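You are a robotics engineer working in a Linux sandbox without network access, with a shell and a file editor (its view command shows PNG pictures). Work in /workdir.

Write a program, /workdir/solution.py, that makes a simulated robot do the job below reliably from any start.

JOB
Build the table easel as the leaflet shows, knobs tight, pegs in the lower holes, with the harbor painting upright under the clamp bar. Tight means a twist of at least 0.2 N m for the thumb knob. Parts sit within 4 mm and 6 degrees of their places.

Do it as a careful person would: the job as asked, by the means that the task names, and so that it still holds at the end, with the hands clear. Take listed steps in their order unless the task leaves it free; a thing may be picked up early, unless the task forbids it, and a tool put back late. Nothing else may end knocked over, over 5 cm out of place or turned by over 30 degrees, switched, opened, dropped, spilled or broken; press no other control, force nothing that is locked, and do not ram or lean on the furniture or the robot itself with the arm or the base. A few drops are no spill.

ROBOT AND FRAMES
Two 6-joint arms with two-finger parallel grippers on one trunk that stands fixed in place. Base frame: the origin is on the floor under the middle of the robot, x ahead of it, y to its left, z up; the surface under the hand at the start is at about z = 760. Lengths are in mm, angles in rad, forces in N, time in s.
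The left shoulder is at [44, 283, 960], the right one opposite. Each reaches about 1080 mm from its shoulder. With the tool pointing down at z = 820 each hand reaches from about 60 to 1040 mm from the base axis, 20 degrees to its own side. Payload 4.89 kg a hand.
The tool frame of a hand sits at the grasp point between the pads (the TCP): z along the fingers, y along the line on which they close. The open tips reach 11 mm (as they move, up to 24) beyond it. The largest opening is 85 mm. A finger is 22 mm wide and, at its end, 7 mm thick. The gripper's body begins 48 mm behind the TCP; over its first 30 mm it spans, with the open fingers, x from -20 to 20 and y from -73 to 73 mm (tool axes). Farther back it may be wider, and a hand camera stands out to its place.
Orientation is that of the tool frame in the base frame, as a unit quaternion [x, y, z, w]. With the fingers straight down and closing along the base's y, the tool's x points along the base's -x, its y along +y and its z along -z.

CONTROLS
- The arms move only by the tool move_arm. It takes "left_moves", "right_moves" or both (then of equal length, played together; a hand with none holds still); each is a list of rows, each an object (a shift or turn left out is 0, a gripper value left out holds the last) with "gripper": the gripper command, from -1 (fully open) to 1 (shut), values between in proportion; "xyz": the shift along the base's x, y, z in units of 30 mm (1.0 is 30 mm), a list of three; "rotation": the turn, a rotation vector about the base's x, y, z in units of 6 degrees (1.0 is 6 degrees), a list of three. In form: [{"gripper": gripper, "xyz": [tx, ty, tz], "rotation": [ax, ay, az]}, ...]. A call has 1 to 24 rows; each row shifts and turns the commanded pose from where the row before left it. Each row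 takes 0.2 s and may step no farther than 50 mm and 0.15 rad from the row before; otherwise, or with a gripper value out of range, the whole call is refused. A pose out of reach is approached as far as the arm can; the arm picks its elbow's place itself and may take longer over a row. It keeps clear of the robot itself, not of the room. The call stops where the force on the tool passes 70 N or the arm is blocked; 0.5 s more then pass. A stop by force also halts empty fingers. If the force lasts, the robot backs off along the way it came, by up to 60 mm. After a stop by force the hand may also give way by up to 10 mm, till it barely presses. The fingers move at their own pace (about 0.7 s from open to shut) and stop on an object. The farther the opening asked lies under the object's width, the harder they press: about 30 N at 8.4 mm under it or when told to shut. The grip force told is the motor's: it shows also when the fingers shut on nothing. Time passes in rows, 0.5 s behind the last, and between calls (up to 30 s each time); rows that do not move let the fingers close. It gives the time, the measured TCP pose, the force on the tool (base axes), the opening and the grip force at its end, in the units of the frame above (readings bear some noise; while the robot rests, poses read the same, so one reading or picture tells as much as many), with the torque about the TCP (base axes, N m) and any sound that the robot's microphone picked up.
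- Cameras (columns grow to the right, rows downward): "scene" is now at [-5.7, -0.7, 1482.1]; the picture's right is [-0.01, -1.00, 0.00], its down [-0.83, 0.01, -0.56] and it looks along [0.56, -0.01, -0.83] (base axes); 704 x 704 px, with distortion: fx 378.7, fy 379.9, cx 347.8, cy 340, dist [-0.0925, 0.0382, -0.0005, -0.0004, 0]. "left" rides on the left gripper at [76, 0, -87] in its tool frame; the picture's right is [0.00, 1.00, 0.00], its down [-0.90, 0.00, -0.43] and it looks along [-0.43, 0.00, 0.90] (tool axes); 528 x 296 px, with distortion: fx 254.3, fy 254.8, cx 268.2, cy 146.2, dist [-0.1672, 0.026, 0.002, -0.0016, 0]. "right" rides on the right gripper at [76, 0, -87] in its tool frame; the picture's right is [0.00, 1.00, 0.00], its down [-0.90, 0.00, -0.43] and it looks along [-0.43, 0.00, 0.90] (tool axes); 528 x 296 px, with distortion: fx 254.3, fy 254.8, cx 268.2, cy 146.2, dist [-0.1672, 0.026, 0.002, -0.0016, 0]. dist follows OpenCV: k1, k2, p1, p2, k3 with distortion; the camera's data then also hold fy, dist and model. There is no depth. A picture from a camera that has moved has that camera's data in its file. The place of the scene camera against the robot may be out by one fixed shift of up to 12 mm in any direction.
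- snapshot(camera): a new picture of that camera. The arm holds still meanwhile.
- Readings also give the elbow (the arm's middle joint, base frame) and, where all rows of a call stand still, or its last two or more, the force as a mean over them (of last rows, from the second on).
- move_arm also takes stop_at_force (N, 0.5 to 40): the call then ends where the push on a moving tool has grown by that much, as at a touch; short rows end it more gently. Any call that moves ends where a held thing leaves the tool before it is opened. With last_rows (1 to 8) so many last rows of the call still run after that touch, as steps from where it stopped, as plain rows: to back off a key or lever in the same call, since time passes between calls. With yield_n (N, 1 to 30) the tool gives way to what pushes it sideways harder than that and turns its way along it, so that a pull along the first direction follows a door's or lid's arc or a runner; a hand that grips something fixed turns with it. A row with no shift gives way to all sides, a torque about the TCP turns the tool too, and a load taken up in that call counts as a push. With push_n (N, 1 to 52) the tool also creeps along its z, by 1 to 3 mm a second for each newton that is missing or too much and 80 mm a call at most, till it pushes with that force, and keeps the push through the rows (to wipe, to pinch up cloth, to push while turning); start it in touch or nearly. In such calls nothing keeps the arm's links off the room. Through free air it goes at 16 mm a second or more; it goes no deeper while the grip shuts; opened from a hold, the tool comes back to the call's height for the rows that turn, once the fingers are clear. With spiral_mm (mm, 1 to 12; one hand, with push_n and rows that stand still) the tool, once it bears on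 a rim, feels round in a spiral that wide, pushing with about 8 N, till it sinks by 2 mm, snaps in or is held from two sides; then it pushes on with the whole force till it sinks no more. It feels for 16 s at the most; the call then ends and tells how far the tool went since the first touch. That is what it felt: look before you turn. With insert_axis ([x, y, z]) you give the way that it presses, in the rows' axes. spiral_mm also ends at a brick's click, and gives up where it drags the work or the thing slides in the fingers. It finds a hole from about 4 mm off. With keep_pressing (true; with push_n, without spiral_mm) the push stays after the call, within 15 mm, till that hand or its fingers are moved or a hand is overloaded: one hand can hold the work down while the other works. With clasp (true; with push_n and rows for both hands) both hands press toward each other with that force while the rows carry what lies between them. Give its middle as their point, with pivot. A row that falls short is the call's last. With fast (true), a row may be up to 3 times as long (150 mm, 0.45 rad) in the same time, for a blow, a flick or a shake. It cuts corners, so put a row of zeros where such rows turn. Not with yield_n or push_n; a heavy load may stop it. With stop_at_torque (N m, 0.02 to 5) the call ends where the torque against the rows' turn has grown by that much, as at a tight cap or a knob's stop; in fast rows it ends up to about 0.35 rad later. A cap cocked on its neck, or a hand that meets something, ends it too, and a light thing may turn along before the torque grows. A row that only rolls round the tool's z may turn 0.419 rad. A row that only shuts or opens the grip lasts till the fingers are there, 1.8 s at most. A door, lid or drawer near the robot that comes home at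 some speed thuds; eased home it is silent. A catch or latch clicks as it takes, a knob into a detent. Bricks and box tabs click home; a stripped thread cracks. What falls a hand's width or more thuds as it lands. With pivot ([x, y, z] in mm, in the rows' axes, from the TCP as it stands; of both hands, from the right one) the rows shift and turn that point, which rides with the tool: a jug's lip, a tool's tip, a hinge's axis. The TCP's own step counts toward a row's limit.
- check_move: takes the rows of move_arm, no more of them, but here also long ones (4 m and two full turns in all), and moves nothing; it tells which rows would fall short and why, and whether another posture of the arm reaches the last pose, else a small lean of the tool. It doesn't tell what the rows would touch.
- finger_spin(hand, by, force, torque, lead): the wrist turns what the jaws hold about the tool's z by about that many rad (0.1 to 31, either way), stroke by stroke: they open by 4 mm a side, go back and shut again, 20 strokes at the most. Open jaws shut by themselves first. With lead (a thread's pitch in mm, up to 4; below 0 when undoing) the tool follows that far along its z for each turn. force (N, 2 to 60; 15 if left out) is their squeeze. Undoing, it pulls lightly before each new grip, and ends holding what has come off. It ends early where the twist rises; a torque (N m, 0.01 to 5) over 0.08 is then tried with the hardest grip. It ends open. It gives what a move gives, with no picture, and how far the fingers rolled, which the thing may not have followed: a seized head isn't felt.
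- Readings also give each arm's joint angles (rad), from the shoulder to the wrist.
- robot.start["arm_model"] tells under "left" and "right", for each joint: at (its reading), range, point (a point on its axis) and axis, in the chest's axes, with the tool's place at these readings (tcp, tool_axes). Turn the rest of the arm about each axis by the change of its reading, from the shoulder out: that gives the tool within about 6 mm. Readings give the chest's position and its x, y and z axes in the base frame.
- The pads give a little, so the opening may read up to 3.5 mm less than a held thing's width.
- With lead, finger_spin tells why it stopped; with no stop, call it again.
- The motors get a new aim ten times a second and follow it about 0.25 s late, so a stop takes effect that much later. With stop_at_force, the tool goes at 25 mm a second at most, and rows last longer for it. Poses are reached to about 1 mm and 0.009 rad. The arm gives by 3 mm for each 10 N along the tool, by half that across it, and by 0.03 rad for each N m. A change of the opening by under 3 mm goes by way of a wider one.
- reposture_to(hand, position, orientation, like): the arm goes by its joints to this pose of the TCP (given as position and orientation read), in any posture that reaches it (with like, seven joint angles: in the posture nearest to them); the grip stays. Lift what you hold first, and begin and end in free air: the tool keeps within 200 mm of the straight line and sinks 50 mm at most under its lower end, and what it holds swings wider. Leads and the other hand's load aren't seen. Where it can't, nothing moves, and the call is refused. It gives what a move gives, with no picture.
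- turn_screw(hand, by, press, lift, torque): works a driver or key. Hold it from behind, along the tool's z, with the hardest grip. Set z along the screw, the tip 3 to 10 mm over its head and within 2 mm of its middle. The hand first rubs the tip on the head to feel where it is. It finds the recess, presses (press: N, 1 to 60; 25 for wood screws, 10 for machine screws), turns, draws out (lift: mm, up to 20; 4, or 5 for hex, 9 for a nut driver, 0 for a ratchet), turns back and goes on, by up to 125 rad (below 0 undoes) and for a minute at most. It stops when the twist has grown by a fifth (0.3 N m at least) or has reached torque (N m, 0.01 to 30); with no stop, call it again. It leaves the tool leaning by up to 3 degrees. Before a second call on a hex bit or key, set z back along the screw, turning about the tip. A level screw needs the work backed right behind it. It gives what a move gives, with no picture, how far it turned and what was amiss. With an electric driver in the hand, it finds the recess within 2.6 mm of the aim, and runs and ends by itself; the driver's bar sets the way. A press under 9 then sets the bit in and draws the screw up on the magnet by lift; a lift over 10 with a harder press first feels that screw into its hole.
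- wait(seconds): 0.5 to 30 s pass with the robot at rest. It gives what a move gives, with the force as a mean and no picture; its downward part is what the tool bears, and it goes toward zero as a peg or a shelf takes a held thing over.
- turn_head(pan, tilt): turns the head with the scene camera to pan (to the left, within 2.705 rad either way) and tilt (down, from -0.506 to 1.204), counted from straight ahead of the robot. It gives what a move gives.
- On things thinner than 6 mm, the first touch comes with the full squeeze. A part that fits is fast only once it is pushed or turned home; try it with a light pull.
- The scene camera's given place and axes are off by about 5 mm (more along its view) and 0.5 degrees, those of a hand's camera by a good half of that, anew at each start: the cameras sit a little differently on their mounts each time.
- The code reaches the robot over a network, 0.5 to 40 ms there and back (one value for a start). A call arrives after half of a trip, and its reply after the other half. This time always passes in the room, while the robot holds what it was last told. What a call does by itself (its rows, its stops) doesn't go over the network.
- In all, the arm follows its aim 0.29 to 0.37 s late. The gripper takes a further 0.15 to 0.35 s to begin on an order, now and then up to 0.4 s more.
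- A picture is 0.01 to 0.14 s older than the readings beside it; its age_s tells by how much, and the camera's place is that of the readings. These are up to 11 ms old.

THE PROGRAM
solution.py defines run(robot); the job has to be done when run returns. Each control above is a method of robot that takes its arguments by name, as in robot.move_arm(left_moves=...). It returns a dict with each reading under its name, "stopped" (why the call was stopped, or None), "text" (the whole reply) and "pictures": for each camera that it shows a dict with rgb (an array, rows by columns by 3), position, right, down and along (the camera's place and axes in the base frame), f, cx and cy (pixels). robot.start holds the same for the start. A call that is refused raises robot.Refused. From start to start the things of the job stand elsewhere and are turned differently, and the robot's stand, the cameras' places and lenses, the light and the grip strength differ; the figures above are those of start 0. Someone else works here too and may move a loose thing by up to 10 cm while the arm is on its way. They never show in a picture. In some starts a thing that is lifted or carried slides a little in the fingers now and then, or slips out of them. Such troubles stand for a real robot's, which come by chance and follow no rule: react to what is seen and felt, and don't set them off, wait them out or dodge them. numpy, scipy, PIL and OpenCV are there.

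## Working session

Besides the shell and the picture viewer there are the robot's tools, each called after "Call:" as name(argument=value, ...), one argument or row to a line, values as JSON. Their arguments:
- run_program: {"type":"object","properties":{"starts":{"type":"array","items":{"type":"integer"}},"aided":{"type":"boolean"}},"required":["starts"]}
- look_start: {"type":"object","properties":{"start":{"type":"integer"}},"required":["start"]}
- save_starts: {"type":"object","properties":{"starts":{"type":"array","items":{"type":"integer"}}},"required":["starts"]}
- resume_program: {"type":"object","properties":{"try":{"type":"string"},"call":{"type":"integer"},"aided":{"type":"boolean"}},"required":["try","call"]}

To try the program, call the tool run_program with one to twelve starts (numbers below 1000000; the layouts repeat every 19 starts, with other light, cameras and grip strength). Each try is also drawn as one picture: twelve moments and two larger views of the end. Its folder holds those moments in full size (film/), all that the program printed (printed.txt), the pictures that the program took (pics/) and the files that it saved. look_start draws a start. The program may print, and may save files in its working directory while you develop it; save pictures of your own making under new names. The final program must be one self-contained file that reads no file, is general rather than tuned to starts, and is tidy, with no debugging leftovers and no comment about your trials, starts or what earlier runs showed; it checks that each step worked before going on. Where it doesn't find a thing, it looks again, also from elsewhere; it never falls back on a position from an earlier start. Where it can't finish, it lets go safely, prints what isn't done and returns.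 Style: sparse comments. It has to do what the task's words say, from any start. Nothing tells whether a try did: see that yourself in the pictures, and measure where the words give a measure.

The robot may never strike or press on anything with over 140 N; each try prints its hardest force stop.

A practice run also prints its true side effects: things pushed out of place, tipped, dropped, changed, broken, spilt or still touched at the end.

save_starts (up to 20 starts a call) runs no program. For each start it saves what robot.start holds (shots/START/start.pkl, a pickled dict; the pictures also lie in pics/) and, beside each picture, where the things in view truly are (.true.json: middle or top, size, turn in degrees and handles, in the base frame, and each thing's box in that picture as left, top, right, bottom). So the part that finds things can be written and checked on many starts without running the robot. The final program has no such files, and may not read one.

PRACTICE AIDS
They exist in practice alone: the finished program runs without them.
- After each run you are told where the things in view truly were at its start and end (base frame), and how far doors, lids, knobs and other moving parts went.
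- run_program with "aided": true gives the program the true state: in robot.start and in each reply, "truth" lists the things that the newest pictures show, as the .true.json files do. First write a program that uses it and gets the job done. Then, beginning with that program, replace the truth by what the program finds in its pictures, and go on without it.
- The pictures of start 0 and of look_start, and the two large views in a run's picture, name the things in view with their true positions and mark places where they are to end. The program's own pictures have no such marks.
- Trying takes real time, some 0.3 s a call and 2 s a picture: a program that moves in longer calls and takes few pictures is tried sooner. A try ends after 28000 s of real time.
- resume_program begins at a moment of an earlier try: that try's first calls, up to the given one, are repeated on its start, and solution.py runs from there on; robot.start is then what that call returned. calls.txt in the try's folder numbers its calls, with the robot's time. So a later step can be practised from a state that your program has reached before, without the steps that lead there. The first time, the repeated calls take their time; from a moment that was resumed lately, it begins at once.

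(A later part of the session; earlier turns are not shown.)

```bash
cd /workdir; cat dev/p1_geom.py dev/p2_kin.py dev/p3_view.py
```

```text
"""Builds the table easel: finds the parts with the hand cameras and joins them in the leaflet's order."""
import collections
import copy
import functools
import itertools

import cv2
import numpy as np
from scipy.optimize import least_squares
from scipy.spatial.transform import Rotation

X, Y, Z = np.eye(3)
DOWN = np.diag([-1.0, 1.0, -1.0])
CAMERA_AT = np.array([76.0, 0.0, -87.0])
CAMERA_PITCH = 25.53
TABLE = 760.0


class Trouble(Exception):
    """A step could not be finished."""


# ---------------------------------------------------------------- geometry

def vec(*values):
    return np.array(values, float)


def unit(v):
    return np.asarray(v, float) / np.linalg.norm(v)


def turn(axis, degrees):
    return Rotation.from_rotvec(unit(axis) * np.radians(degrees)).as_matrix()


def rotvec(rotation):
    return Rotation.from_matrix(rotation).as_rotvec()


def angle_of(rotation):
    return np.degrees(np.linalg.norm(rotvec(rotation)))


def angle_between(a, b):
    return np.degrees(np.arccos(np.clip(unit(a) @ unit(b), -1, 1)))


def wrap(degrees):
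    return (degrees + 180.0) % 360.0 - 180.0


def pose(position=(0, 0, 0), rotation=None):
    T = np.eye(4)
    T[:3, 3] = position
    if rotation is not None:
        T[:3, :3] = rotation
    return T


def rigid(T):
    return pose(T[:3, 3], Rotation.from_matrix(T[:3, :3]).as_matrix())


def inv(T):
    return pose(-T[:3, :3].T @ T[:3, 3], T[:3, :3].T)


def apply(T, points):
    return np.asarray(points, float) @ T[:3, :3].T + T[:3, 3]


def shifted(T, shift):
    return pose(T[:3, 3] + shift, T[:3, :3])


def small(step):
    return pose(step[:3], Rotation.from_rotvec(step[3:6]).as_matrix())


def axes(y, z):
    z = unit(z)
    y = unit(y - z * (y @ z))
    return np.column_stack([np.cross(y, z), y, z])


def heading(v):
    return np.degrees(np.arctan2(v[1], v[0]))


def gap(A, B):
    return np.linalg.norm(A[:3, 3] - B[:3, 3]), angle_of(A[:3, :3].T @ B[:3, :3])


_c, _s = np.cos(np.radians(CAMERA_PITCH)), np.sin(np.radians(CAMERA_PITCH))
MOUNT = pose(CAMERA_AT, np.column_stack([Y, [-_c, 0, -_s], [-_s, 0, _c]]))


class Boxes:
    """A set of oriented boxes, used both as solids and as things that block the view."""

    def __init__(self, centres=(), rotations=(), halves=()):
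        self.centres = np.reshape(centres, (-1, 3)).astype(float)
        self.rotations = np.reshape(rotations, (-1, 3, 3)).astype(float)
        self.halves = np.reshape(halves, (-1, 3)).astype(float)

    def __len__(self):
        return len(self.centres)

    def __add__(self, other):
        return Boxes(np.vstack([self.centres, other.centres]), np.vstack([self.rotations, other.rotations]),
                     np.vstack([self.halves, other.halves]))

    def at(self, T):
        return Boxes(apply(T, self.centres), T[:3, :3] @ self.rotations, self.halves)

    def grown(self, by):
        return Boxes(self.centres, self.rotations, self.halves + by)

    def corners(self):
        signs = np.array(list(itertools.product((-1, 1), repeat=3)))
        return (self.centres[:, None] + (signs * self.halves[:, None]) @ self.rotations.swapaxes(1, 2)).reshape(-1, 3)

    def local(self, points):
        return (points[None] - self.centres[:, None]) @ self.rotations

    def contains(self, points):
        return (np.abs(self.local(points)) < self.halves[:, None]).all(2).any(0)

    def hides(self, eye, points):
        if not len(self) or not len(points):
            return np.zeros(len(points), bool)
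        start = self.local(eye[None])
        ray = self.local(points) - start
        ray[np.abs(ray) < 1e-9] = 1e-9
        a, b = (-self.halves[:, None] - start) / ray, (self.halves[:, None] - start) / ray
        enter, leave = np.minimum(a, b).max(2), np.maximum(a, b).min(2)
        return ((enter < leave) & (enter < 1) & (leave > 0)).any(0)

    def distance(self, other, far=40.0):
        """The widest gap along any separating axis for the closest pair; negative when they overlap."""
        if not len(self) or not len(other):
            return far
        outside = np.maximum(np.abs(other.local(self.centres)) - other.halves[:, None], 0)
        j, i = np.nonzero(np.linalg.norm(outside, axis=2) - np.linalg.norm(self.halves, axis=1) < far)
        if not len(i):
            return far
        A, B = self.rotations[i].swapaxes(1, 2), other.rotations[j].swapaxes(1, 2)
        lines = np.concatenate([A, B, np.cross(A[:, :, None], B[:, None]).reshape(-1, 9, 3)], 1)
        lengths = np.linalg.norm(lines, axis=2)
        spans = np.abs(lines @ (other.centres[j] - self.centres[i])[:, :, None])
        spans -= np.abs(lines @ self.rotations[i]) @ self.halves[i][:, :, None]
        spans -= np.abs(lines @ other.rotations[j]) @ other.halves[j][:, :, None]
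        gaps = np.where(lengths > 0.01, spans[:, :, 0] / np.maximum(lengths, 0.01), -np.inf)
        return min(far, gaps.max(1).min())


def box(x, y, z, frame=None):
    spans = np.array([x, y, z], float)
    result = Boxes(spans.mean(1), np.eye(3), np.abs(spans[:, 1] - spans[:, 0]) / 2)
    return result if frame is None else result.at(frame)


def beam(start, end, across, half_across, half_other):
    start, end = np.asarray(start, float), np.asarray(end, float)
    return Boxes((start + end) / 2, axes(across, end - start),
                 [half_other, half_across, np.linalg.norm(end - start) / 2])


def tube(start, end, radius):
    across = np.eye(3)[np.abs(np.subtract(end, start)).argmin()]
    return beam(start, end, across, radius, 0.66 * radius) + beam(start, end, across, 0.66 * radius, radius)


# ---------------------------------------------------------------- kinematics

def spin(axis, angle):
    K = np.array([[0, -axis[2], axis[1]], [axis[2], 0, -axis[0]], [-axis[1], axis[0], 0]])
    return np.eye(3) + np.sin(angle) * K + (1 - np.cos(angle)) * K @ K


def cross(a, b):
    return vec(a[1] * b[2] - a[2] * b[1], a[2] * b[0] - a[0] * b[2], a[0] * b[1] - a[1] * b[0])


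def signed_angle(a, b, axis):
    return np.arctan2(cross(a, b) @ axis, a @ b - (a @ axis) * (b @ axis))


class Chain:
    """One arm: a vertical joint, three parallel joints and two more in the wrist."""

    MOVING = [0, 1, 3, 4, 5, 6]

    def __init__(self, model, chest):
        self.at = np.array(model["at"])[self.MOVING]
        self.limits = np.array(model["range"])[self.MOVING]
        self.points = np.array(model["point"])[self.MOVING] + chest
        self.axes = np.array([unit(a) for a in np.array(model["axis"])[self.MOVING]])
        tool_axes = Rotation.from_matrix(np.array(model["tool_axes"]).T).as_matrix()
        self.tool = pose(np.array(model["tcp"]) + chest, tool_axes)
        p, w = self.points, self.axes
        self.wrist = p[5] + w[5] * ((p[4] - p[5]) @ w[5])

    def links(self, q):
        frames, T = [], np.eye(4)
        for w, p, angle in zip(self.axes, self.points, q - self.at):
            R = spin(w, angle)
            T = T @ pose(p - R @ p, R)
            frames.append(T)
        return frames

    def forward(self, q):
        return self.links(q)[-1] @ self.tool

    def solve(self, tool):
        """Joint angles in the arm's starting posture, or None."""
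        p, w = self.points, self.axes
        n = w[1]
        G = tool @ inv(self.tool)
        wrist = apply(G, self.wrist) - p[0]
        offset, radius = n @ (self.wrist - p[0]), np.hypot(wrist[0], wrist[1])
        if radius < abs(offset) + 60:
            return None
        side = np.sign(cross(self.wrist - p[0], n)[2])
        facing = np.arctan2(wrist[1], wrist[0]) + side * np.arccos(offset / radius)
        d1 = (facing - np.arctan2(n[1], n[0])) * np.sign(w[0, 2])
        R1 = spin(w[0], d1)
        wrist, R = R1.T @ wrist + p[0], R1.T @ G[:3, :3]
        roll_axis = R @ w[5]
        bend_axis = cross(n, roll_axis) * np.sign(cross(n, w[5]) @ w[4])
        if np.linalg.norm(bend_axis) < 1e-3:
            return None
        pitch = signed_angle(w[4], bend_axis, n)
        R234 = spin(n, pitch)
        upper, fore, span = (v - n * (v @ n) for v in (
            p[2] - p[1], p[4] - p[2], wrist - R234 @ (self.wrist - p[4]) - p[1]))
        cosine = (span @ span - upper @ upper - fore @ fore) / (2 * np.linalg.norm(upper) * np.linalg.norm(fore))
        if abs(cosine) > 1:
            return None
        bent = signed_angle(upper, fore, n)
        d3 = np.sign(bent) * np.arccos(cosine) - bent
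        d2 = signed_angle(upper + spin(n, d3) @ fore, span, n)
        d5 = signed_angle(w[5], R234.T @ roll_axis, w[4])
        d6 = signed_angle(w[4], spin(w[4], d5).T @ R234.T @ R @ w[4], w[5])
        q = self.at + vec(d1, d2, d3 * np.sign(w[2] @ n), (pitch - d2 - d3) * np.sign(w[3] @ n), d5, d6)
        middle = self.limits.mean(1)
        return middle + (q - middle + np.pi) % (2 * np.pi) - np.pi

    def margin(self, q):
        """How far, in rad, the posture is from a joint's end, a straight elbow or a straight wrist."""
        if q is None:
            return -1.0
        ends = np.minimum(q - self.limits[:, 0], self.limits[:, 1] - q)
        return min(ends.min(), q[2] - 0.15, abs(np.sin(q[4])) - 0.15)

    def solids(self):
        """The links' boxes at the starting posture, each with the index of the joint that carries it."""
        p, w = self.points, self.axes
        inward = unit(p[4] - p[3])
        elbow = p[2] + inward * ((p[1] - p[2]) @ inward)
        onward, down = unit(self.wrist - p[4]), self.tool[:3, 2]
        return [(1, tube(p[1], elbow, 60) + tube(elbow + 65 * inward, p[2] - 50 * inward, 62)),
                (2, tube(p[2], p[3], 46) + tube(p[3] - 62 * inward, p[3] + 75 * inward, 44)),
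                (3, tube(p[4] - 62 * onward, p[4] + 55 * onward, 44) + tube(p[4] - 60 * inward, p[4], 42)),
                (4, tube(self.wrist - 62 * down, self.wrist + 60 * down, 43) + tube(p[4], self.wrist, 42))]


def tip_reach(width):
    return np.sqrt(57.15 ** 2 - (width / 2 - 5) ** 2) - 32.6


@functools.lru_cache(maxsize=None)
def pads(width):
    half, tip = width / 2, tip_reach(width)
    pad = box((-11, 11), (half, half + 7.5), (tip - 37, tip))
    pad += box((-11, 11), (half + 7, half + 12.5), (tip - 40, tip - 6))
    return pad + pad.at(pose(rotation=turn(Z, 180)))


@functools.lru_cache(maxsize=None)
def linkage(width):
    half, tip = width / 2, tip_reach(width)
    knee = vec(0, np.interp(width, [0, 42, 85], [58, 62, 62]), np.interp(width, [0, 42, 85], [-63, -76, -88]))
    side = box((-19, 19), (half, half + 15), (tip - 52, tip - 37))
    side += box((-14, 14), (half + 10, half + 30), (tip - 57, tip - 43))
    side += beam((0, half + 24, tip - 50), knee, X, 14, 7) + beam((0, half + 7.5, tip - 44), (0, 13, -76), X, 20, 6)
    side += beam(knee, (0, 30, -80), X, 8, 8)
    return side + side.at(pose(rotation=turn(Z, 180))) + box((-20, 20), (-40, 40), (-100, -48))


HOUSING = (tube((0, 0, -100), (0, 0, -185), 38) + box((-56, -28), (-16, 16), (-120, -80))
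           + box((-15, 15), (-13, 13), (-26, 0), MOUNT) + beam((38, 0, -122), (76, 0, -104), Y, 8, 6))


@functools.lru_cache(maxsize=None)
def hand_solid(width):
    return pads(width) + linkage(width) + HOUSING


# ---------------------------------------------------------------- pictures

class Camera:
    """What has been learnt about one camera: its mounting error and the colour of the tablecloth in it."""

    def __init__(self):
        self.correction = np.eye(4)
        self.cloth = vec(0.0, -0.17)


class View:
    """A picture, with the robot's solids and the known things that stood in it when it was taken."""

    def __init__(self, picture, camera, blockers, things):
        self.camera, self.blockers, self.things = camera, blockers, things
        self.rgb = np.asarray(picture["rgb"], np.float32)
        rotation = np.column_stack([picture["right"], picture["down"], picture["along"]])
        self.given = pose(picture["position"], Rotation.from_matrix(rotation).as_matrix())
        self.K = np.array([[picture["f"], 0, picture["cx"]], [0, picture.get("fy", picture["f"]), picture["cy"]], Z])
        self.dist = np.asarray(picture.get("dist", np.zeros(5)), float)
        self.size = np.array(self.rgb.shape[1::-1])
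        self.maps = {}

    @property
    def T(self):
        return self.given @ self.camera.correction

    @property
    def eye(self):
        return self.T[:3, 3]

    def project(self, points):
        q = apply(inv(self.T), points)
        depth = np.maximum(q[..., 2], 1e-3)
        x, y = q[..., 0] / depth, q[..., 1] / depth
        r2 = np.minimum(x * x + y * y, 3.0)
        k1, k2, p1, p2, k3 = self.dist
        radial = 1 + r2 * (k1 + r2 * (k2 + r2 * k3))
        u = x * radial + 2 * p1 * x * y + p2 * (r2 + 2 * x * x)
        v = y * radial + 2 * p2 * x * y + p1 * (r2 + 2 * y * y)
        uv = np.stack([u * self.K[0, 0] + self.K[0, 2], v * self.K[1, 1] + self.K[1, 2]], -1)
        return np.where(q[..., 2:] > 10, uv, -1000.0)

    def rays(self, uv):
        flat = cv2.undistortPointsIter(np.asarray(uv, float).reshape(-1, 1, 2), self.K, self.dist, None, None,
                                       (cv2.TERM_CRITERIA_COUNT, 30, 0))
        return np.column_stack([flat.reshape(-1, 2), np.ones(len(flat))])

    def on_level(self, rays, height, T=None):
        T = self.T if T is None else T
        rays = rays @ T[:3, :3].T
        return T[:3, 3] + rays * ((height - T[2, 3]) / rays[:, 2:])

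    def inside(self, uv, border=3):
        return ((uv > border) & (uv < self.size - 1 - border)).all(-1)

    def sample(self, image, uv):
        return cv2.remap(image, np.asarray(uv, np.float32), None, cv2.INTER_LINEAR)

    def unblocked(self):
        """1 where the robot does not hide the table."""
        if "unblocked" not in self.maps:
            uv = np.stack(np.meshgrid(np.arange(2, self.size[0], 4), np.arange(2, self.size[1], 4)), -1)
            far = apply(self.T, self.rays(uv) * 2000)
            hidden = np.concatenate([self.blockers.hides(self.eye, chunk) for chunk in np.array_split(far, 16)])
            free = cv2.resize((~hidden).reshape(uv.shape[:2]).astype(np.float32), tuple(self.size), interpolation=0)
            self.maps["unblocked"] = cv2.erode(free, np.ones((7, 7)), borderValue=0)
        return self.maps["unblocked"]

    def without(self, part):
        view = copy.copy(self)
        view.things = {thing: solid for thing, solid in self.things.items() if thing is not part}
        return view

    def others(self, part, colour=None):
        return sum((solid for thing, solid in self.things.items()
                    if thing is not part and colour in (None, thing.shape.colour)), Boxes())

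    def uncovered(self, part):
        """1 where neither the robot nor a known thing other than this part is seen."""
        mask, things = self.unblocked().copy(), self.others(part).grown(1.8)
        lattice = np.array(list(itertools.product(np.linspace(-1, 1, 4), repeat=3)))
        for centre, rotation, halves in zip(things.centres, things.rotations, things.halves):
            uv = self.project(centre + (lattice * halves) @ rotation.T)
            uv = uv[self.inside(uv, -150)]
            if len(uv) > 2:
                cv2.fillConvexPoly(mask, cv2.convexHull(uv.round().astype(np.int32)), 0)
        return mask

    def tones(self):
        """Redness and blueness as log ratios to green, and log brightness against the light things nearby."""
        if "tones" not in self.maps:
            logs = np.log(cv2.GaussianBlur(self.rgb, (0, 0), 0.7) + 4)
            red, green, blue = logs.transpose(2, 0, 1)
            light = cv2.dilate(cv2.medianBlur(self.rgb[..., 1].astype(np.uint8), 9), np.ones((41, 41)))
            level = np.log(cv2.blur(np.minimum(light, np.percentile(light, 70)).astype(np.float32), (41, 41)) + 4)
            self.maps["tones"] = red - green, blue - green, green - level
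        return self.maps["tones"]

    def likeness(self, colour):
        key = (colour, *self.camera.cloth)
        if key not in self.maps:
            red, blue, light = self.tones()
            self.maps[key] = COLOURS[colour](red - self.camera.cloth[0], blue - self.camera.cloth[1],
                                             light).astype(np.float32)
        return self.maps[key]


def ramp(value, low, high):
    return np.clip((value - low) / (high - low), 0, 1)


COLOURS = {
    "wood": lambda r, b, v: (ramp(r + 0.37 * b, 0.03, 0.07) * ramp(r + 0.37 * b, 0.22, 0.17) * ramp(b, -0.03, -0.10)
                             * ramp(b - 0.25 * v, -0.48, -0.36) * ramp(v, -2.0, -1.6)),
    "walnut": lambda r, b, v: (ramp(r + 0.37 * b, 0.11, 0.15) * ramp(r + 0.37 * b, 0.40, 0.30) * ramp(r, 0.03, 0.10)
                               * ramp(v - 0.8 * b, -0.05, -0.3)),
    "card": lambda r, b, v: ramp(np.hypot(r, 0.6 * (b - 0.03)), 0.16, 0.1) * ramp(v, -1.1, -0.7),
    "black": lambda r, b, v: ramp(r, 0.14, 0.06) * ramp(r, -0.2, -0.13) * ramp(b, -0.06, 0.03) * ramp(v, -0.45, -0.75),
    "grey": lambda r, b, v: ramp(np.hypot(r + 0.06, b - 0.13), 0.1, 0.05) * ramp(v, -1.1, -0.8),
    "white": lambda r, b, v: ramp(np.hypot(r, b - 0.06), 0.16, 0.1) * ramp(v, -0.5, -0.25),
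    "paint": lambda r, b, v: np.maximum(ramp(r, -0.1, -0.18) * ramp(v, -0.9, -0.6), ramp(b, 0.17, 0.24)),
    "print": lambda r, b, v: ramp(r, 0.35, 0.5),
    "any": lambda r, b, v: np.ones_like(r),
}


def level_grid(x, y, z, step):
    xs, ys = np.meshgrid(np.arange(*x, step), np.arange(*y, step), indexing="ij")
    return np.stack([xs, ys, np.full_like(xs, z, float)], -1)


def learn_cloth(views):
    """Takes the white between the tablecloth's red letters as the camera's colour reference."""
    samples = []
    for view in views:
        red, blue, light = view.tones()
        letters = view.likeness("print") * view.unblocked()
        between = (cv2.blur(letters, (25, 25)) > 0.08) & (cv2.dilate(letters, np.ones((5, 5))) < 0.05) & (light > -0.08)
        samples.append(np.column_stack([red[between], blue[between]]))
    samples = np.vstack(samples)
    if len(samples) > 300:
        views[0].camera.cloth = vec(np.percentile(samples[:, 0], 35), np.percentile(samples[:, 1], 60))


def cloth_marks(view):
    cloth = (cv2.blur(view.likeness("white"), (21, 21)) > 0.3) & (cv2.blur(view.likeness("print"), (61, 61)) > 0.01)
    corners = cv2.goodFeaturesToTrack(view.rgb[..., 1], 70, 0.05, 13, mask=cloth.astype(np.uint8), blockSize=9)
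    marks = view.on_level(view.rays(corners), TABLE) if corners is not None else np.zeros((0, 3))
    return marks[np.linalg.norm(marks - view.eye, axis=1) < 430]


def peak(scores):
    """Where a table of correlations has a clear top, counted from its middle; else None."""
    a, b = np.unravel_index(scores.argmax(), scores.shape)
    if scores[a, b] < 0.85 or not (0 < a < len(scores) - 1 and 0 < b < len(scores) - 1):
        return None
    q = scores[a - 1:a + 2, b - 1:b + 2].astype(float)
    mixed = (q[2, 2] + q[0, 0] - q[0, 2] - q[2, 0]) / 4
    curvature = np.array([[q[2, 1] + q[0, 1] - 2 * q[1, 1], mixed], [mixed, q[1, 2] + q[1, 0] - 2 * q[1, 1]]])
    if np.linalg.eigvalsh(curvature)[1] > -0.012:
        return None
    return vec(a, b) - len(scores) // 2 - np.linalg.solve(curvature, vec(q[2, 1] - q[0, 1], q[1, 2] - q[1, 0]) / 2)


def shared_marks(first, second, marks, search):
    """The rays along which two views see the same bits of print."""
    patch = level_grid((-11 - search, 12 + search), (-11 - search, 12 + search), 0, 1.0)
    here, there = [], []
    for mark in marks[second.inside(second.project(marks), 12) & (np.linalg.norm(marks - second.eye, axis=1) < 430)]:
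        spots = first.project(mark + patch[search:-search, search:-search]), second.project(mark + patch)
        if min(view.sample(view.unblocked(), uv).min() for view, uv in zip((first, second), spots)) < 1:
            continue
        a, b = (cv2.GaussianBlur(view.sample(view.rgb[..., 1], uv), (0, 0), 0.8)
                for view, uv in zip((first, second), spots))
        offset = peak(cv2.matchTemplate(b, a, cv2.TM_CCOEFF_NORMED))
        if offset is not None:
            here.append(mark)
            there.append(mark + vec(*offset, 0))
    if len(here) >= 3:
        return first, first.rays(first.project(here)), second, second.rays(second.project(there))
    return None


def calibrate(views):
    """Finds the camera's mounting error that makes all views agree on the tablecloth; tells whether they do."""
    doubt, found = np.r_[2.5, 2.5, 5.0, np.radians([0.3] * 3), 1.0], np.zeros(7)
    for search, tolerance in ((10, 1.0), (4, 0.3)):
        marks = {view: cloth_marks(view) for view in views}
        pairs = [shared_marks(a, b, marks[a], search) for a, b in itertools.permutations(views, 2)]
        pairs = [pair for pair in pairs if pair]
        if len(pairs) < 4:
            return False

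        def misses(error):
            D, height = small(error), TABLE + error[6]
            return np.concatenate([(a.on_level(u, height, a.given @ D) - b.on_level(v, height, b.given @ D))[:, :2]
                                   * min(1.0, np.sqrt(12 / len(u))) for a, u, b, v in pairs]).ravel()

        def costs(error):
            miss = misses(error) / tolerance
            return np.r_[0.5 * np.sign(miss) * np.sqrt(np.log1p(miss ** 2)), error / doubt]

        found = least_squares(costs, found, x_scale=doubt).x
        views[0].camera.correction = small(found)
    return np.median(np.abs(misses(found))) < 0.5
```

```bash
cd /workdir; cat dev/p4_shape.py dev/p5_fit.py
```

```text
# ---------------------------------------------------------------- shapes of the parts

CORNER, ROUND, RIM, LINE, BORDER = range(5)
POST_X, POST_LENGTH, PEG_HOLE, STUD_X = 45.0, 240.0, 66.0, 105.0
BASE_HEIGHT, STUD_HEIGHT, FLANGE, SOCKET_DEPTH = 20.0, 19.0, 12.0, 36.0
LEDGE_AT, PAINTING_AT, CLAMP_AT, TOP_DEPTH = 73.5, 89.0, 191.0, 14.0
SCOOP_BITE, SCOOP_OPENING = 6.0, 16.0
MOUTH = pose((0, 6.6, 52.0), turn(X, -12))
Grasp = collections.namedtuple("Grasp", "T width cost scoop opening", defaults=[0.0, None, 14.0])


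class Shape:
    """A part as boxes, with points along the edges that show in a picture and points on its faces."""

    def __init__(self, colour, spacing=5.0, filling=None, proof=0.42):
        self.colour, self.spacing, self.filling, self.proof = colour, spacing, filling or colour, proof
        self.solid, self.opaque = Boxes(), Boxes()
        self.records, self.grasps = [], []

    def edge(self, a, b, first, second, kind=CORNER, widths=(99, 99), colour=None, frame=np.eye(4), spacing=None):
        a, b = np.asarray(a, float), np.asarray(b, float)
        length = np.linalg.norm(b - a)
        count = max(1, round(length / (spacing or self.spacing)))
        R = frame[:3, :3]
        for s in (np.arange(count) + 0.5) / count:
            self.records.append([*apply(frame, a + (b - a) * s), *R @ unit(b - a), *R @ first, *R @ second, *widths,
                                 length / count, kind, list(COLOURS).index(colour or self.colour)])

    def block(self, x, y, z, frame=np.eye(4), along=(0, 1, 2), colour=None):
        spans, E = np.array([x, y, z], float), np.eye(3)
        self.solid += box(x, y, z, frame)
        self.opaque += box(x, y, z, frame).grown(-0.3)
        for k in range(3):
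            i, j = (k + 1) % 3, (k + 2) % 3
            for si, sj in itertools.product((0, 1), repeat=2):
                corner = spans[i, si] * E[i] + spans[j, sj] * E[j]
                if k in along:
                    self.edge(corner + spans[k, 0] * E[k], corner + spans[k, 1] * E[k], (2 * si - 1) * E[i],
                              (2 * sj - 1) * E[j], widths=np.ptp(spans, axis=1)[[j, i]], colour=colour, frame=frame,
                              spacing=min(self.spacing, np.ptp(spans[k]) / 4))

    def rod(self, frame, radius, span, caps=(0, 1), colour=None):
        """A cylinder along the frame's z."""
        self.solid += box((-radius, radius), (-radius, radius), span, frame)
        for a, b in ((0.9, 0.4), (0.68, 0.68), (0.4, 0.9)):
            self.opaque += box((-a * radius, a * radius), (-b * radius, b * radius), span, frame).grown(-0.3)
        spokes = [turn(Z, angle) @ X for angle in range(0, 390, 15)]
        for before, spoke, after in zip(spokes, spokes[1:], spokes[2:]):
            self.edge(spoke * radius + (span[0] + 1) * Z, spoke * radius + (span[1] - 1) * Z, unit(before + spoke),
                      unit(spoke + after), ROUND, colour=colour, frame=frame, spacing=2.5)
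            for end in caps:
                self.edge(spoke * radius + span[end] * Z, after * radius + span[end] * Z, (2 * end - 1) * Z,
                          unit(spoke + after), widths=(2 * radius, np.ptp(span)), colour=colour, frame=frame)

    def opening(self, frame, outline, kind=RIM):
        """A hole's outline, counter-clockwise in the frame's x and y, on a face whose normal is the frame's z."""
        points = [vec(x, y, 0) for x, y in outline]
        for a, b in zip(points, points[1:] + points[:1]):
            self.edge(a, b, Z, cross(Z, unit(b - a)), kind, frame=frame, spacing=3.0 if kind == RIM else 6.0)

    def holds(self, centres, across, towards, width, depths, tilts=(0,), cost=0.0):
        """Adds grasps: depth is how far the pads pass the centre; tilts, the best first, are about the closing line."""
        for centre, toward, depth, tilt, side in itertools.product(centres, towards, depths, tilts, (1, -1)):
            z = turn(across, tilt) @ toward
            bite = (depth - 11 * abs(np.sin(np.radians(tilt)))) / np.cos(np.radians(tilt))
            T = pose(centre + z * (bite - tip_reach(width)), axes(side * across, z))
            lever = np.linalg.norm(centre - np.mean(centres, 0))
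            self.grasps.append(Grasp(T, width, cost + lever / 40 + abs(tilt - tilts[0]) / 30 + (max(depths) - depth) / 3))

    def finish(self, attitudes, axis=Z, fold=1):
        """attitudes are the ways it may lie, the usual one first; it looks the same fold times about the axis."""
        self.symmetries = [pose(rotation=turn(axis, 360 * k / fold)) for k in range(fold)]
        self.grasps.sort(key=lambda grasp: grasp.cost)
        data = np.array(self.records)
        step = 0.4 * (data[:, 6:9] - data[:, 9:12])
        merged = self.opaque.grown(0.3).contains(data[:, :3] + step) | self.opaque.grown(0.3).contains(data[:, :3] - step)
        data = data[~merged | (data[:, 15] != CORNER)]
        self.points, self.tangents, self.first, self.second = np.split(data[:, :12], 4, axis=1)
        self.widths, self.lengths, self.kinds, self.colours = data[:, 12:14], *data[:, 14:].T
        corners = self.solid.corners()
        self.low, self.high = corners.min(0), corners.max(0)
        self.middle = (self.low + self.high) / 2
        self.attitudes = attitudes
        return self


def rectangle(width, depth):
    return [(-width / 2, -depth / 2), (width / 2, -depth / 2), (width / 2, depth / 2), (-width / 2, depth / 2)]


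def circle(radius, count=12):
    return [(radius * np.cos(a), radius * np.sin(a)) for a in np.arange(count) * 2 * np.pi / count]


def facing(position, normal):
    return pose(position, axes(np.roll(np.abs(normal), 2), normal))


def rolled(rolls, headings=(0, 180), first=np.eye(3)):
    return [turn(Z, yaw) @ turn(X, roll) @ first for roll in rolls for yaw in headings]


def mortises(shape, frame, size):
    for side in (-1, 1):
        shape.opening(frame @ pose((side * POST_X, 0, 0)), rectangle(*size))


def along_x(places, y, z):
    return [vec(x, y, z) for x in places]


def make_base():
    shape = Shape("wood", 7)
    shape.block((-130, 130), (-85, 85), (-BASE_HEIGHT, 0))
    for side in (-1, 1):
        shape.rod(pose((side * STUD_X, 0, 0)), 2.9, (0, STUD_HEIGHT), caps=(1,), colour="any")
    arc = [(90 + 11.3 * np.cos(a), 11.3 * np.sin(a)) for a in np.linspace(-np.pi / 2, np.pi / 2, 7)]
    shape.opening(pose((0, -58, 0)), arc + [(-x, -y) for x, y in arc], LINE)
    shape.holds([apply(MOUTH, -12 * Z)], MOUTH[:3, 1], [-MOUTH[:3, 2]], 30, [18])
    return shape.finish(rolled([0]))


def make_rail():
    shape = Shape("wood")
    shape.block((-124, 124), (-20, 20), (0, FLANGE))
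    shape.block((-66, 66), (-15, 15), (-43, 0), MOUTH)
    mortises(shape, MOUTH, (23.0, 15.0))
    for side in (-1, 1):
        shape.opening(pose((side * STUD_X, 0, FLANGE)), circle(3.4))
    shape.holds(apply(MOUTH, along_x((0, -20, 20), 0, -12)), MOUTH[:3, 1], [-MOUTH[:3, 2]], 30, [14], (0, -20, 20))
    shape.holds(along_x((-85, 85), 0, 6), Z, [Y, -Y], 12, [6], cost=2)
    return shape.finish(rolled([0, 20, -20, 90, -90]))


def make_post():
    shape = Shape("wood")
    shape.block((-11, 11), (-7, 7), (2.5, POST_LENGTH - 2.5), along=(2,))
    shape.block((-9.3, 9.3), (-5.3, 5.3), (0, POST_LENGTH), along=(0, 1))
    for height, side in itertools.product((PEG_HOLE, PEG_HOLE + 22), (-1, 1)):
        shape.opening(facing((0, 7 * side, height), Y * side), circle(4.15))
    places, tilts = [vec(0, 0, z) for z in range(60, 230, 20)], (-30, -15, 0, -45, 30)
    shape.holds(places, X, [Y], 22, [10, 5], tilts)
    shape.holds(places, Y, [-X], 14, [9], tilts, cost=1)
    shape.holds(places[1:-1], X, [Y], 22, [2, -1.5], (-15, 0), cost=2.5)
    return shape.finish(rolled(range(0, 180, 30), first=axes(-Z, X)), Z, 2)


def make_ledge():
    shape = Shape("wood")
    shape.block((-95, 95), (-29.5, 15.5), (0, 15.5))
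    shape.block((-95, 95), (-29.5, -21), (14.5, 23))
    mortises(shape, pose((0, 0, 15.5)), (23.5, 15.2))
    mortises(shape, pose(rotation=turn(X, 180)), (23.5, 15.2))
    shape.holds(along_x((0, -40, 40, -78, 78), -7, 8), Y, [-Z, Z], 45, [11, 6], (0, -20, 20, -30, 30, -40, 40))
    shape.holds(along_x((0, -75, 75), -15, 11.5), Z, [Y], 23, [4], cost=3)
    return shape.finish(rolled(range(0, 360, 30)))


def make_clamp():
    shape = Shape("walnut")
    shape.block((-72, 72), (-25.5, 15.3), (0, 14))
    shape.block((-72, 72), (-25.5, -18.5), (-6, 1))
    mortises(shape, pose((0, 0, 14)), (23.5, 15.2))
    mortises(shape, pose(rotation=turn(X, 180)), (23.5, 15.2))
    shape.holds(along_x((0, -12, 12, -55, 55), -5.1, 7), Y, [-Z, Z], 40.8, [9, 5, 2], (0, -15, 15, -35, 35))
    shape.holds(along_x((0, -55, 55), -15, 4), Z, [Y, -Y], 20, [7], cost=3)
    return shape.finish(rolled(range(0, 360, 30)))


def make_top():
    shape = Shape("wood")
    shape.block((-68, 68), (-14, 14), (0, 22))
    mortises(shape, pose(rotation=turn(X, 180)), (23.0, 15.0))
    shape.holds(along_x((0, -20, 20, -45, 45), 0, 11), Y, [-Z, Z], 28, [8, 3], (0, -20, 20, -35, 35, -50, 50))
    shape.holds(along_x((0, -15, 15, -50, 50), 0, 11), Z, [Y], 22, [9], (0, -25, 25), cost=2)
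    return shape.finish(rolled(range(0, 360, 30), [0]), Z, 2)


def make_peg():
    shape, frame = Shape("walnut", proof=0.35), facing((0, 0, 0), Y)
    shape.rod(frame, 7.5, (-18, 0))
    shape.rod(frame, 3.85, (0, 24), caps=(1,))
    shape.holds([vec(0, -13, 0)], X, [-Z], 15, [5.8, 4.5, 3.2], (22, 15, 30, 38, 45))
    shape.holds([vec(0, 18, 0)], X, [-Z, -Y], 7.7, [5], cost=3)
    return shape.finish(rolled([0], first=turn(Z, 90)) + rolled([90], [0]), Y, 24)


def make_knob():
    shape = Shape("black", proof=0.36)
    shape.rod(np.eye(4), 13.0, (9.5, 21))
    shape.rod(np.eye(4), 6.8, (0, 6.5), caps=(0,))
    shape.opaque += box((-7, 7), (-7, 7), (7, 10))
    shape.opening(pose(rotation=turn(X, 180)), circle(2.9))
    shape.holds([vec(0, 0, 15)], Y, [-Z], 26, [6, 3])
    shape.holds([vec(0, 0, 3)], Y, [Z], 13.6, [2.5], cost=3)
    shape.holds([vec(0, 0, -5.5)], Y, [X], 13.6, [7, 3.5], cost=3)
    attitudes = rolled([0, 180], [0]) + rolled([85], range(0, 360, 45)) + rolled([25, 155], range(0, 360, 90))
    return shape.finish(attitudes, Z, 24)


def make_painting():
    shape = Shape("card", filling="paint")
    shape.block((-76, 76), (-51, 51), (0, 4))
    shape.opening(pose((0, 0, 4)), rectangle(142, 92), BORDER)
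    shape.holds(along_x((0, -8, 8), 44, 2), Z, [-Y], 4, [8])
    for side in (1, -1):
        shape.holds([vec(68 * side, 32, 2)], Z, [-side * X], 4, [8], (35 * side, 50 * side, 20 * side), cost=1)
    edges = [(X, 76), (-X, 76), (Y, 51), (-Y, 51)]
    for (out, far), along, pitch, side in itertools.product(edges, (0, -25, 25), (34, 39), (1, -1)):
        edge = pose(far * out + along * np.cross(Z, out), axes(Z, -out))
        tool = pose((0, 0, SCOOP_BITE - tip_reach(4)), turn(Z, 90 - 90 * side))
        scoop = edge @ pose(rotation=turn(X, pitch)) @ shifted(tool, SCOOP_OPENING / 2 * Y)
        shape.grasps.append(Grasp(edge @ shifted(tool, 2 * Y), 4, 1 + abs(along) / 25 + (pitch - 34) / 5, scoop,
                                  SCOOP_OPENING - 4))
    return shape.finish(rolled([0], [0]))


def make_board():
    shape = Shape("grey", 8, proof=0.3)
    shape.block((-140, 140), (-117.5, 117.5), (0, 8))
    return shape.finish(rolled([0], [0]))


def make_leaflet():
    shape = Shape("white", 10)
    shape.block((-210, 210), (0, 1), (0, 297), pose((0, 0, 6), turn(X, -27)))
    shape.solid += box((-210, 210), (135, 195), (0, 265))
    return shape.finish([np.eye(3)])


def rests(places):
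    return sum((box((x - 5, x + 5), (y - half, y + half), (8, 16)) for x, y, half in places), Boxes())


BASE, RAIL, POST, LEDGE, CLAMP, TOP = make_base(), make_rail(), make_post(), make_ledge(), make_clamp(), make_top()
PEG, KNOB, PAINTING, BOARD, LEAFLET = make_peg(), make_knob(), make_painting(), make_board(), make_leaflet()
KNOB_BOARD_RESTS = rests([(x, y, 14) for x in (-111, 16) for y in (-35, -98)] + [(97, 80, 4), (97, 20, 4)])
POST_BOARD_RESTS = rests([(x, y, 14) for x in (-82, 82) for y in (-93, -39)] + [(-70, 22, 20), (70, 22, 20)])


# ---------------------------------------------------------------- fitting a shape to pictures

CHANNELS = np.array([[0.3, 0.5, 0.2], [2.0, -2.0, 0.0], [0.0, -1.6, 1.6]], np.float32).T


def edge_evidence(part, T, view, reach):
    """Looks across each visible edge point for steps in colour; offsets are in pixels, outward."""
    shape, eye = part.shape, apply(inv(T), view.eye)
    sight = eye - shape.points
    distance = np.linalg.norm(sight, axis=1)
    sight /= distance[:, None]
    pixel = distance / view.K[0, 0]
    turned = np.column_stack([(sight * shape.first).sum(1), (sight * shape.second).sum(1)])
    outline = (turned[:, 0] > 0) != (turned[:, 1] > 0)
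    crease = (turned * shape.widths > 4 * pixel[:, None]).all(1)
    across = np.cross(shape.tangents, sight)
    seen = np.select([shape.kinds == CORNER, shape.kinds == ROUND], [outline | crease, outline], turned[:, 0] > 0.3)
    i = np.flatnonzero(seen & (np.linalg.norm(across, axis=1) > 0.4))
    i = i[view.inside(view.project(apply(T, shape.points[i])), 5)]
    i = i[~shape.opaque.hides(eye, shape.points[i] + 0.3 * (shape.first[i] + shape.second[i]))]
    i = i[~(view.blockers + view.others(part)).hides(view.eye, apply(T, shape.points[i] + 2.5 * sight[i]))]
    if len(i) < 3:
        return None
    points, pixel, kinds = shape.points[i], pixel[i], shape.kinds[i]
    across = across[i] / np.linalg.norm(across[i], axis=1)[:, None]
    outward = shape.second[i] + shape.first[i] * (kinds < RIM)[:, None]
    across *= np.sign((across * outward).sum(1))[:, None]
    along = shape.tangents[i] * np.minimum(shape.lengths[i] / 3, 2 * pixel)[:, None]
    uv, uv_out, uv_on = view.project(apply(T, np.stack([points, points + across * pixel[:, None], points + along])))
    offsets = np.arange(-reach - 2.5, reach + 2.6, 0.5)
    line = uv[:, None] + (uv_out - uv)[:, None] * offsets[:, None]
    profile = sum(view.sample(view.rgb, line + k * (uv_on - uv)[:, None]) for k in (-1, 0, 1)) @ CHANNELS / 3
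    like = np.zeros(line.shape[:2], np.float32)
    for colour in np.unique(shape.colours[i]):
        these = shape.colours[i] == colour
        like[these] = view.sample(view.likeness(list(COLOURS)[int(colour)]), line[these])
    change = profile[:, 4:] - profile[:, :-4]
    slope = np.linalg.norm(change, axis=2) / (profile[:, :, 0].mean(1, keepdims=True) + 10)
    before, here, after = slope[:, 2:-4], slope[:, 3:-3], slope[:, 4:-2]
    at = offsets[5:-5] + 0.25 * (before - after) / np.minimum(before + after - 2 * here, -1e-6)
    strength = ((here >= before) & (here > after)) * here ** 2 / (here ** 2 + 0.12 ** 2)
    within, beyond = 0.1 + 0.9 * like[:, :-10], like[:, 10:]
    role = np.where(kinds == CORNER, np.where(outline[i], ROUND, CORNER), kinds)[:, None]
    strength *= np.select([role == ROUND, role == RIM, role == CORNER, role == BORDER],
                          [within * (1 - 0.3 * beyond), within * np.where(change[:, 3:-3, 0] < 0, 1, 0.5),
                           0.8 * within * beyond, within * (1 - 0.8 * beyond)], 0.8)
    behind = view.others(part, shape.colour).hides(view.eye, apply(T, points + 2 * across - 150 * sight[i]))
    telling = np.where(role[:, 0] == ROUND, 1 - 0.75 * behind, role[:, 0] != CORNER)
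    return points, across, pixel, np.clip(at, -reach - 1, reach + 1), strength, role[:, 0], shape.lengths[i] / pixel, telling


class Fit:
    """A part's pose as found in pictures, with how well they bear it out."""

    def __init__(self, part, start, views, spread, reaches=(8, 4, 2.5), about=None):
        """spread is the doubt in start, in mm along and degrees about the axes of a frame on the part."""
        self.T, self.proof = start, part.shape.proof
        self.support = self.weakest = self.merit = self.length = 0.0
        prior = np.diag(1 / np.r_[spread[:3], np.radians(spread[3:])] ** 2)
        about = pose(part.shape.middle) if about is None else about
        for reach in reaches:
            found = [e for e in (edge_evidence(part, self.T, view, reach) for view in views) if e]
            if not found:
                return
            points, across, pixel, at, strength, role, lengths, telling = map(np.concatenate, zip(*found))
            pull = across @ about[:3, :3]
            levers = np.hstack([pull, np.cross(apply(inv(about), points), pull)]) / pixel[:, None]
            moved = inv(start @ about) @ self.T @ about
            moved, step = np.r_[moved[:3, 3], rotvec(moved[:3, :3])], np.zeros(6)
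            trust = np.minimum(lengths / 4, 1) * np.choose(role.astype(int), [0.4, 1, 1.5, 0.7, 1.2])
            for blur in np.geomspace(reach / 1.8, max(0.7, reach / 5), 7):
                near = strength * np.exp(-0.5 * ((at - (levers @ step)[:, None]) / blur) ** 2)
                total = near.sum(1) + 1e-9
                weights = trust * total / (total + 0.2) / max(1.0, blur) ** 2
                step = np.linalg.solve(levers.T @ (levers * weights[:, None]) + prior,
                                       levers.T @ (weights * (near * at).sum(1) / total) - prior @ moved)
            self.T = self.T @ about @ small(step) @ inv(about)
        slop = np.maximum(1.0, 0.6 / pixel)[:, None]
        match = (strength * np.exp(-0.5 * ((at - (levers @ step)[:, None]) / slop) ** 2)).max(1)
        lengths = lengths * telling
        self.length = lengths.sum()
        self.support = match @ lengths / max(self.length, 1e-6)
        self.merit = (match - 0.3) @ (lengths * np.where(role >= RIM, 2, 1))
        shares = across ** 4 * lengths[:, None]
        self.weakest = ((match @ shares + 10 * self.support) / (shares.sum(0) + 10)).min()

    @property
    def good(self):
        return self.length > 30 and self.support > self.proof and self.weakest > 0.7 * self.proof

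    @property
    def refuted(self):
        return self.length > 60 and min(self.support, 1.7 * self.weakest) < 0.7 * self.proof


def colour_map(part, views, grid):
    """How far the views agree that the points of the grid have the part's colour, leaving out what is known."""
    total = weights = np.zeros(grid.shape[:2])
    for view in views:
        uv = view.project(grid)
        weight = view.sample(view.uncovered(part), uv) * 250 ** 2 / ((grid - view.eye) ** 2).sum(-1)
        total, weights = total + weight * view.sample(view.likeness(part.shape.filling), uv), weights + weight
    return (total / (weights + 0.05)).astype(np.float32) ** 2


def blobs(evidence, grid, length, width, count):
    """The best places and headings for a rectangle of this size that is filled inside and empty around."""
    step = grid[1, 0, 0] - grid[0, 0, 0]
    half = int(length / 2 / step) + 8
    i, j = np.mgrid[-half:half + 1, -half:half + 1] * step
    best, yaws = np.full(evidence.shape, -1.0), np.zeros(evidence.shape)
    for yaw in np.arange(0, 180, 4 if length > 60 else 20):
        c, s = np.cos(np.radians(yaw)), np.sin(np.radians(yaw))
        u, v = np.abs(c * i + s * j) - length / 2, np.abs(c * j - s * i) - width / 2
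        zones = (u < -1) & (v < -1), (u < 0) & (v > 2) & (v < 9), (v < 0) & (u > 1) & (u < 10)
        kernel = sum(share * zone / zone.sum() for share, zone in zip((1, -0.5, -0.5), zones))
        score = cv2.filter2D(evidence, -1, kernel.astype(np.float32), borderType=cv2.BORDER_CONSTANT)
        yaws[score > best] = yaw
        best = np.maximum(best, score)
    found = []
    for _ in range(count):
        at = np.unravel_index(best.argmax(), best.shape)
        if best[at] < max([0.15] + [0.6 * score for score, _, _ in found]):
            break
        found.append((best[at], grid[at], yaws[at]))
        best[np.linalg.norm(grid - grid[at], axis=-1) < max(20, width)] = -1
    return found


def nearest_views(views, point, count):
    seeing = [v for v in views if v.inside(v.project(point), -40)]
    return sorted(seeing, key=lambda v: np.linalg.norm(v.eye - point) + 200 * (not v.inside(v.project(point))))[:count]


def lying(shape, middle, rotation):
    return pose(middle - rotation @ shape.middle, rotation)


def right_way_up(T, views):
    """The painting's pose, turned so that its sea, the bluest band of the picture, is at the bottom."""
    band, blueness = level_grid((-60, 60), (16, 32), 4, 3.0), 0.0
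    turned = T @ pose(rotation=turn(Z, 180))
    for view in nearest_views(views, T[:3, 3], 4):
        red, blue, _ = view.tones()
        spots = [view.project(apply(frame, band)) for frame in (T, turned)]
        seen = view.sample(view.unblocked(), spots[0]) * view.sample(view.unblocked(), spots[1])
        blueness += (seen * (view.sample(blue - red, spots[0]) - view.sample(blue - red, spots[1]))).sum()
    return turned if blueness > 0 else T


def identify(part, middles, yaw, views):
    """The best fit among all the ways in which the part may lie at about this place."""
    shape, views, loose = part.shape, nearest_views(views, middles[0], 6), (10, 10, 10, 12, 12, 12)

    def attempt(middle, yaw, attitude, reaches):
        return Fit(part, lying(shape, middle, turn(Z, yaw) @ attitude), views, loose, reaches)

    rough = max((attempt(middle, yaw, shape.attitudes[0], (10, 5, 3)) for middle in middles), key=lambda f: f.merit)
    middle, yaw = apply(rough.T, shape.middle), heading(rough.T[:3, :3] @ shape.attitudes[0].T @ X)
    fits = sorted((attempt(middle, yaw, attitude, (6, 3)) for attitude in shape.attitudes), key=lambda f: -f.merit)
    return max((Fit(part, fit.T, views, loose, (4, 2.5)) for fit in fits[:4]), key=lambda f: f.merit)


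def search(part, views, x, y, lifts=(2, 14)):
    """The part's best fit in this stretch of the table, apart from the things that are known; else None."""
    shape = part.shape
    length, width, height = np.abs(shape.attitudes[0]) @ (shape.high - shape.low)
    grid = level_grid(x, y, TABLE + np.mean(lifts) + min(height, 24) / 2, 2.0)
    best, best_worth = None, 0.0
    for score, place, yaw in blobs(colour_map(part, views, grid), grid, length, width, 3):
        fit = identify(part, [vec(*place[:2], TABLE + lift + height / 2) for lift in lifts], yaw, views)
        if fit.good and fit.merit * score > best_worth:
            best, best_worth = fit, fit.merit * score
    if best and shape is PAINTING:
        best.T = right_way_up(best.T, views)
    return best


def find_leaflet(view):
    """The standing sheet, by its outline in the scene picture."""
    slope = turn(X, -27)
    across, up = np.linspace(-195, 195, 16), np.linspace(15, 282, 10)
    outline = [(u, v, 0, out) for u in across for v, out in ((0, -1), (297, 1))]
    outline += [(u, v, out, 0) for v in up for u, out in ((-210, -1), (210, 1))]
    inner, outer = (np.array([slope @ vec(u + k * du, 0, v + k * dv) for u, v, du, dv in outline]) for k in (-6, 6))
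    places = level_grid((600, 1150), (-350, 350), TABLE + 6, 6.0).reshape(-1, 1, 3)
    light, best = np.log(cv2.GaussianBlur(view.rgb[..., 1], (0, 0), 1.0) + 4), (0.0, None)
    for yaw in range(-102, -77, 4):
        a, b = (view.project(places + points @ turn(Z, yaw).T) for points in (inner, outer))
        step = np.clip(view.sample(light, a) - view.sample(light, b), -0.3, 0.3)
        scores = (np.maximum(step, -0.5 * step) * view.sample(view.likeness("white"), a)).mean(1)
        if scores.max() > best[0]:
            best = scores.max(), pose(places[scores.argmax(), 0] - 6 * Z, turn(Z, yaw))
    return best[1] if best[0] > 0.08 else None
```

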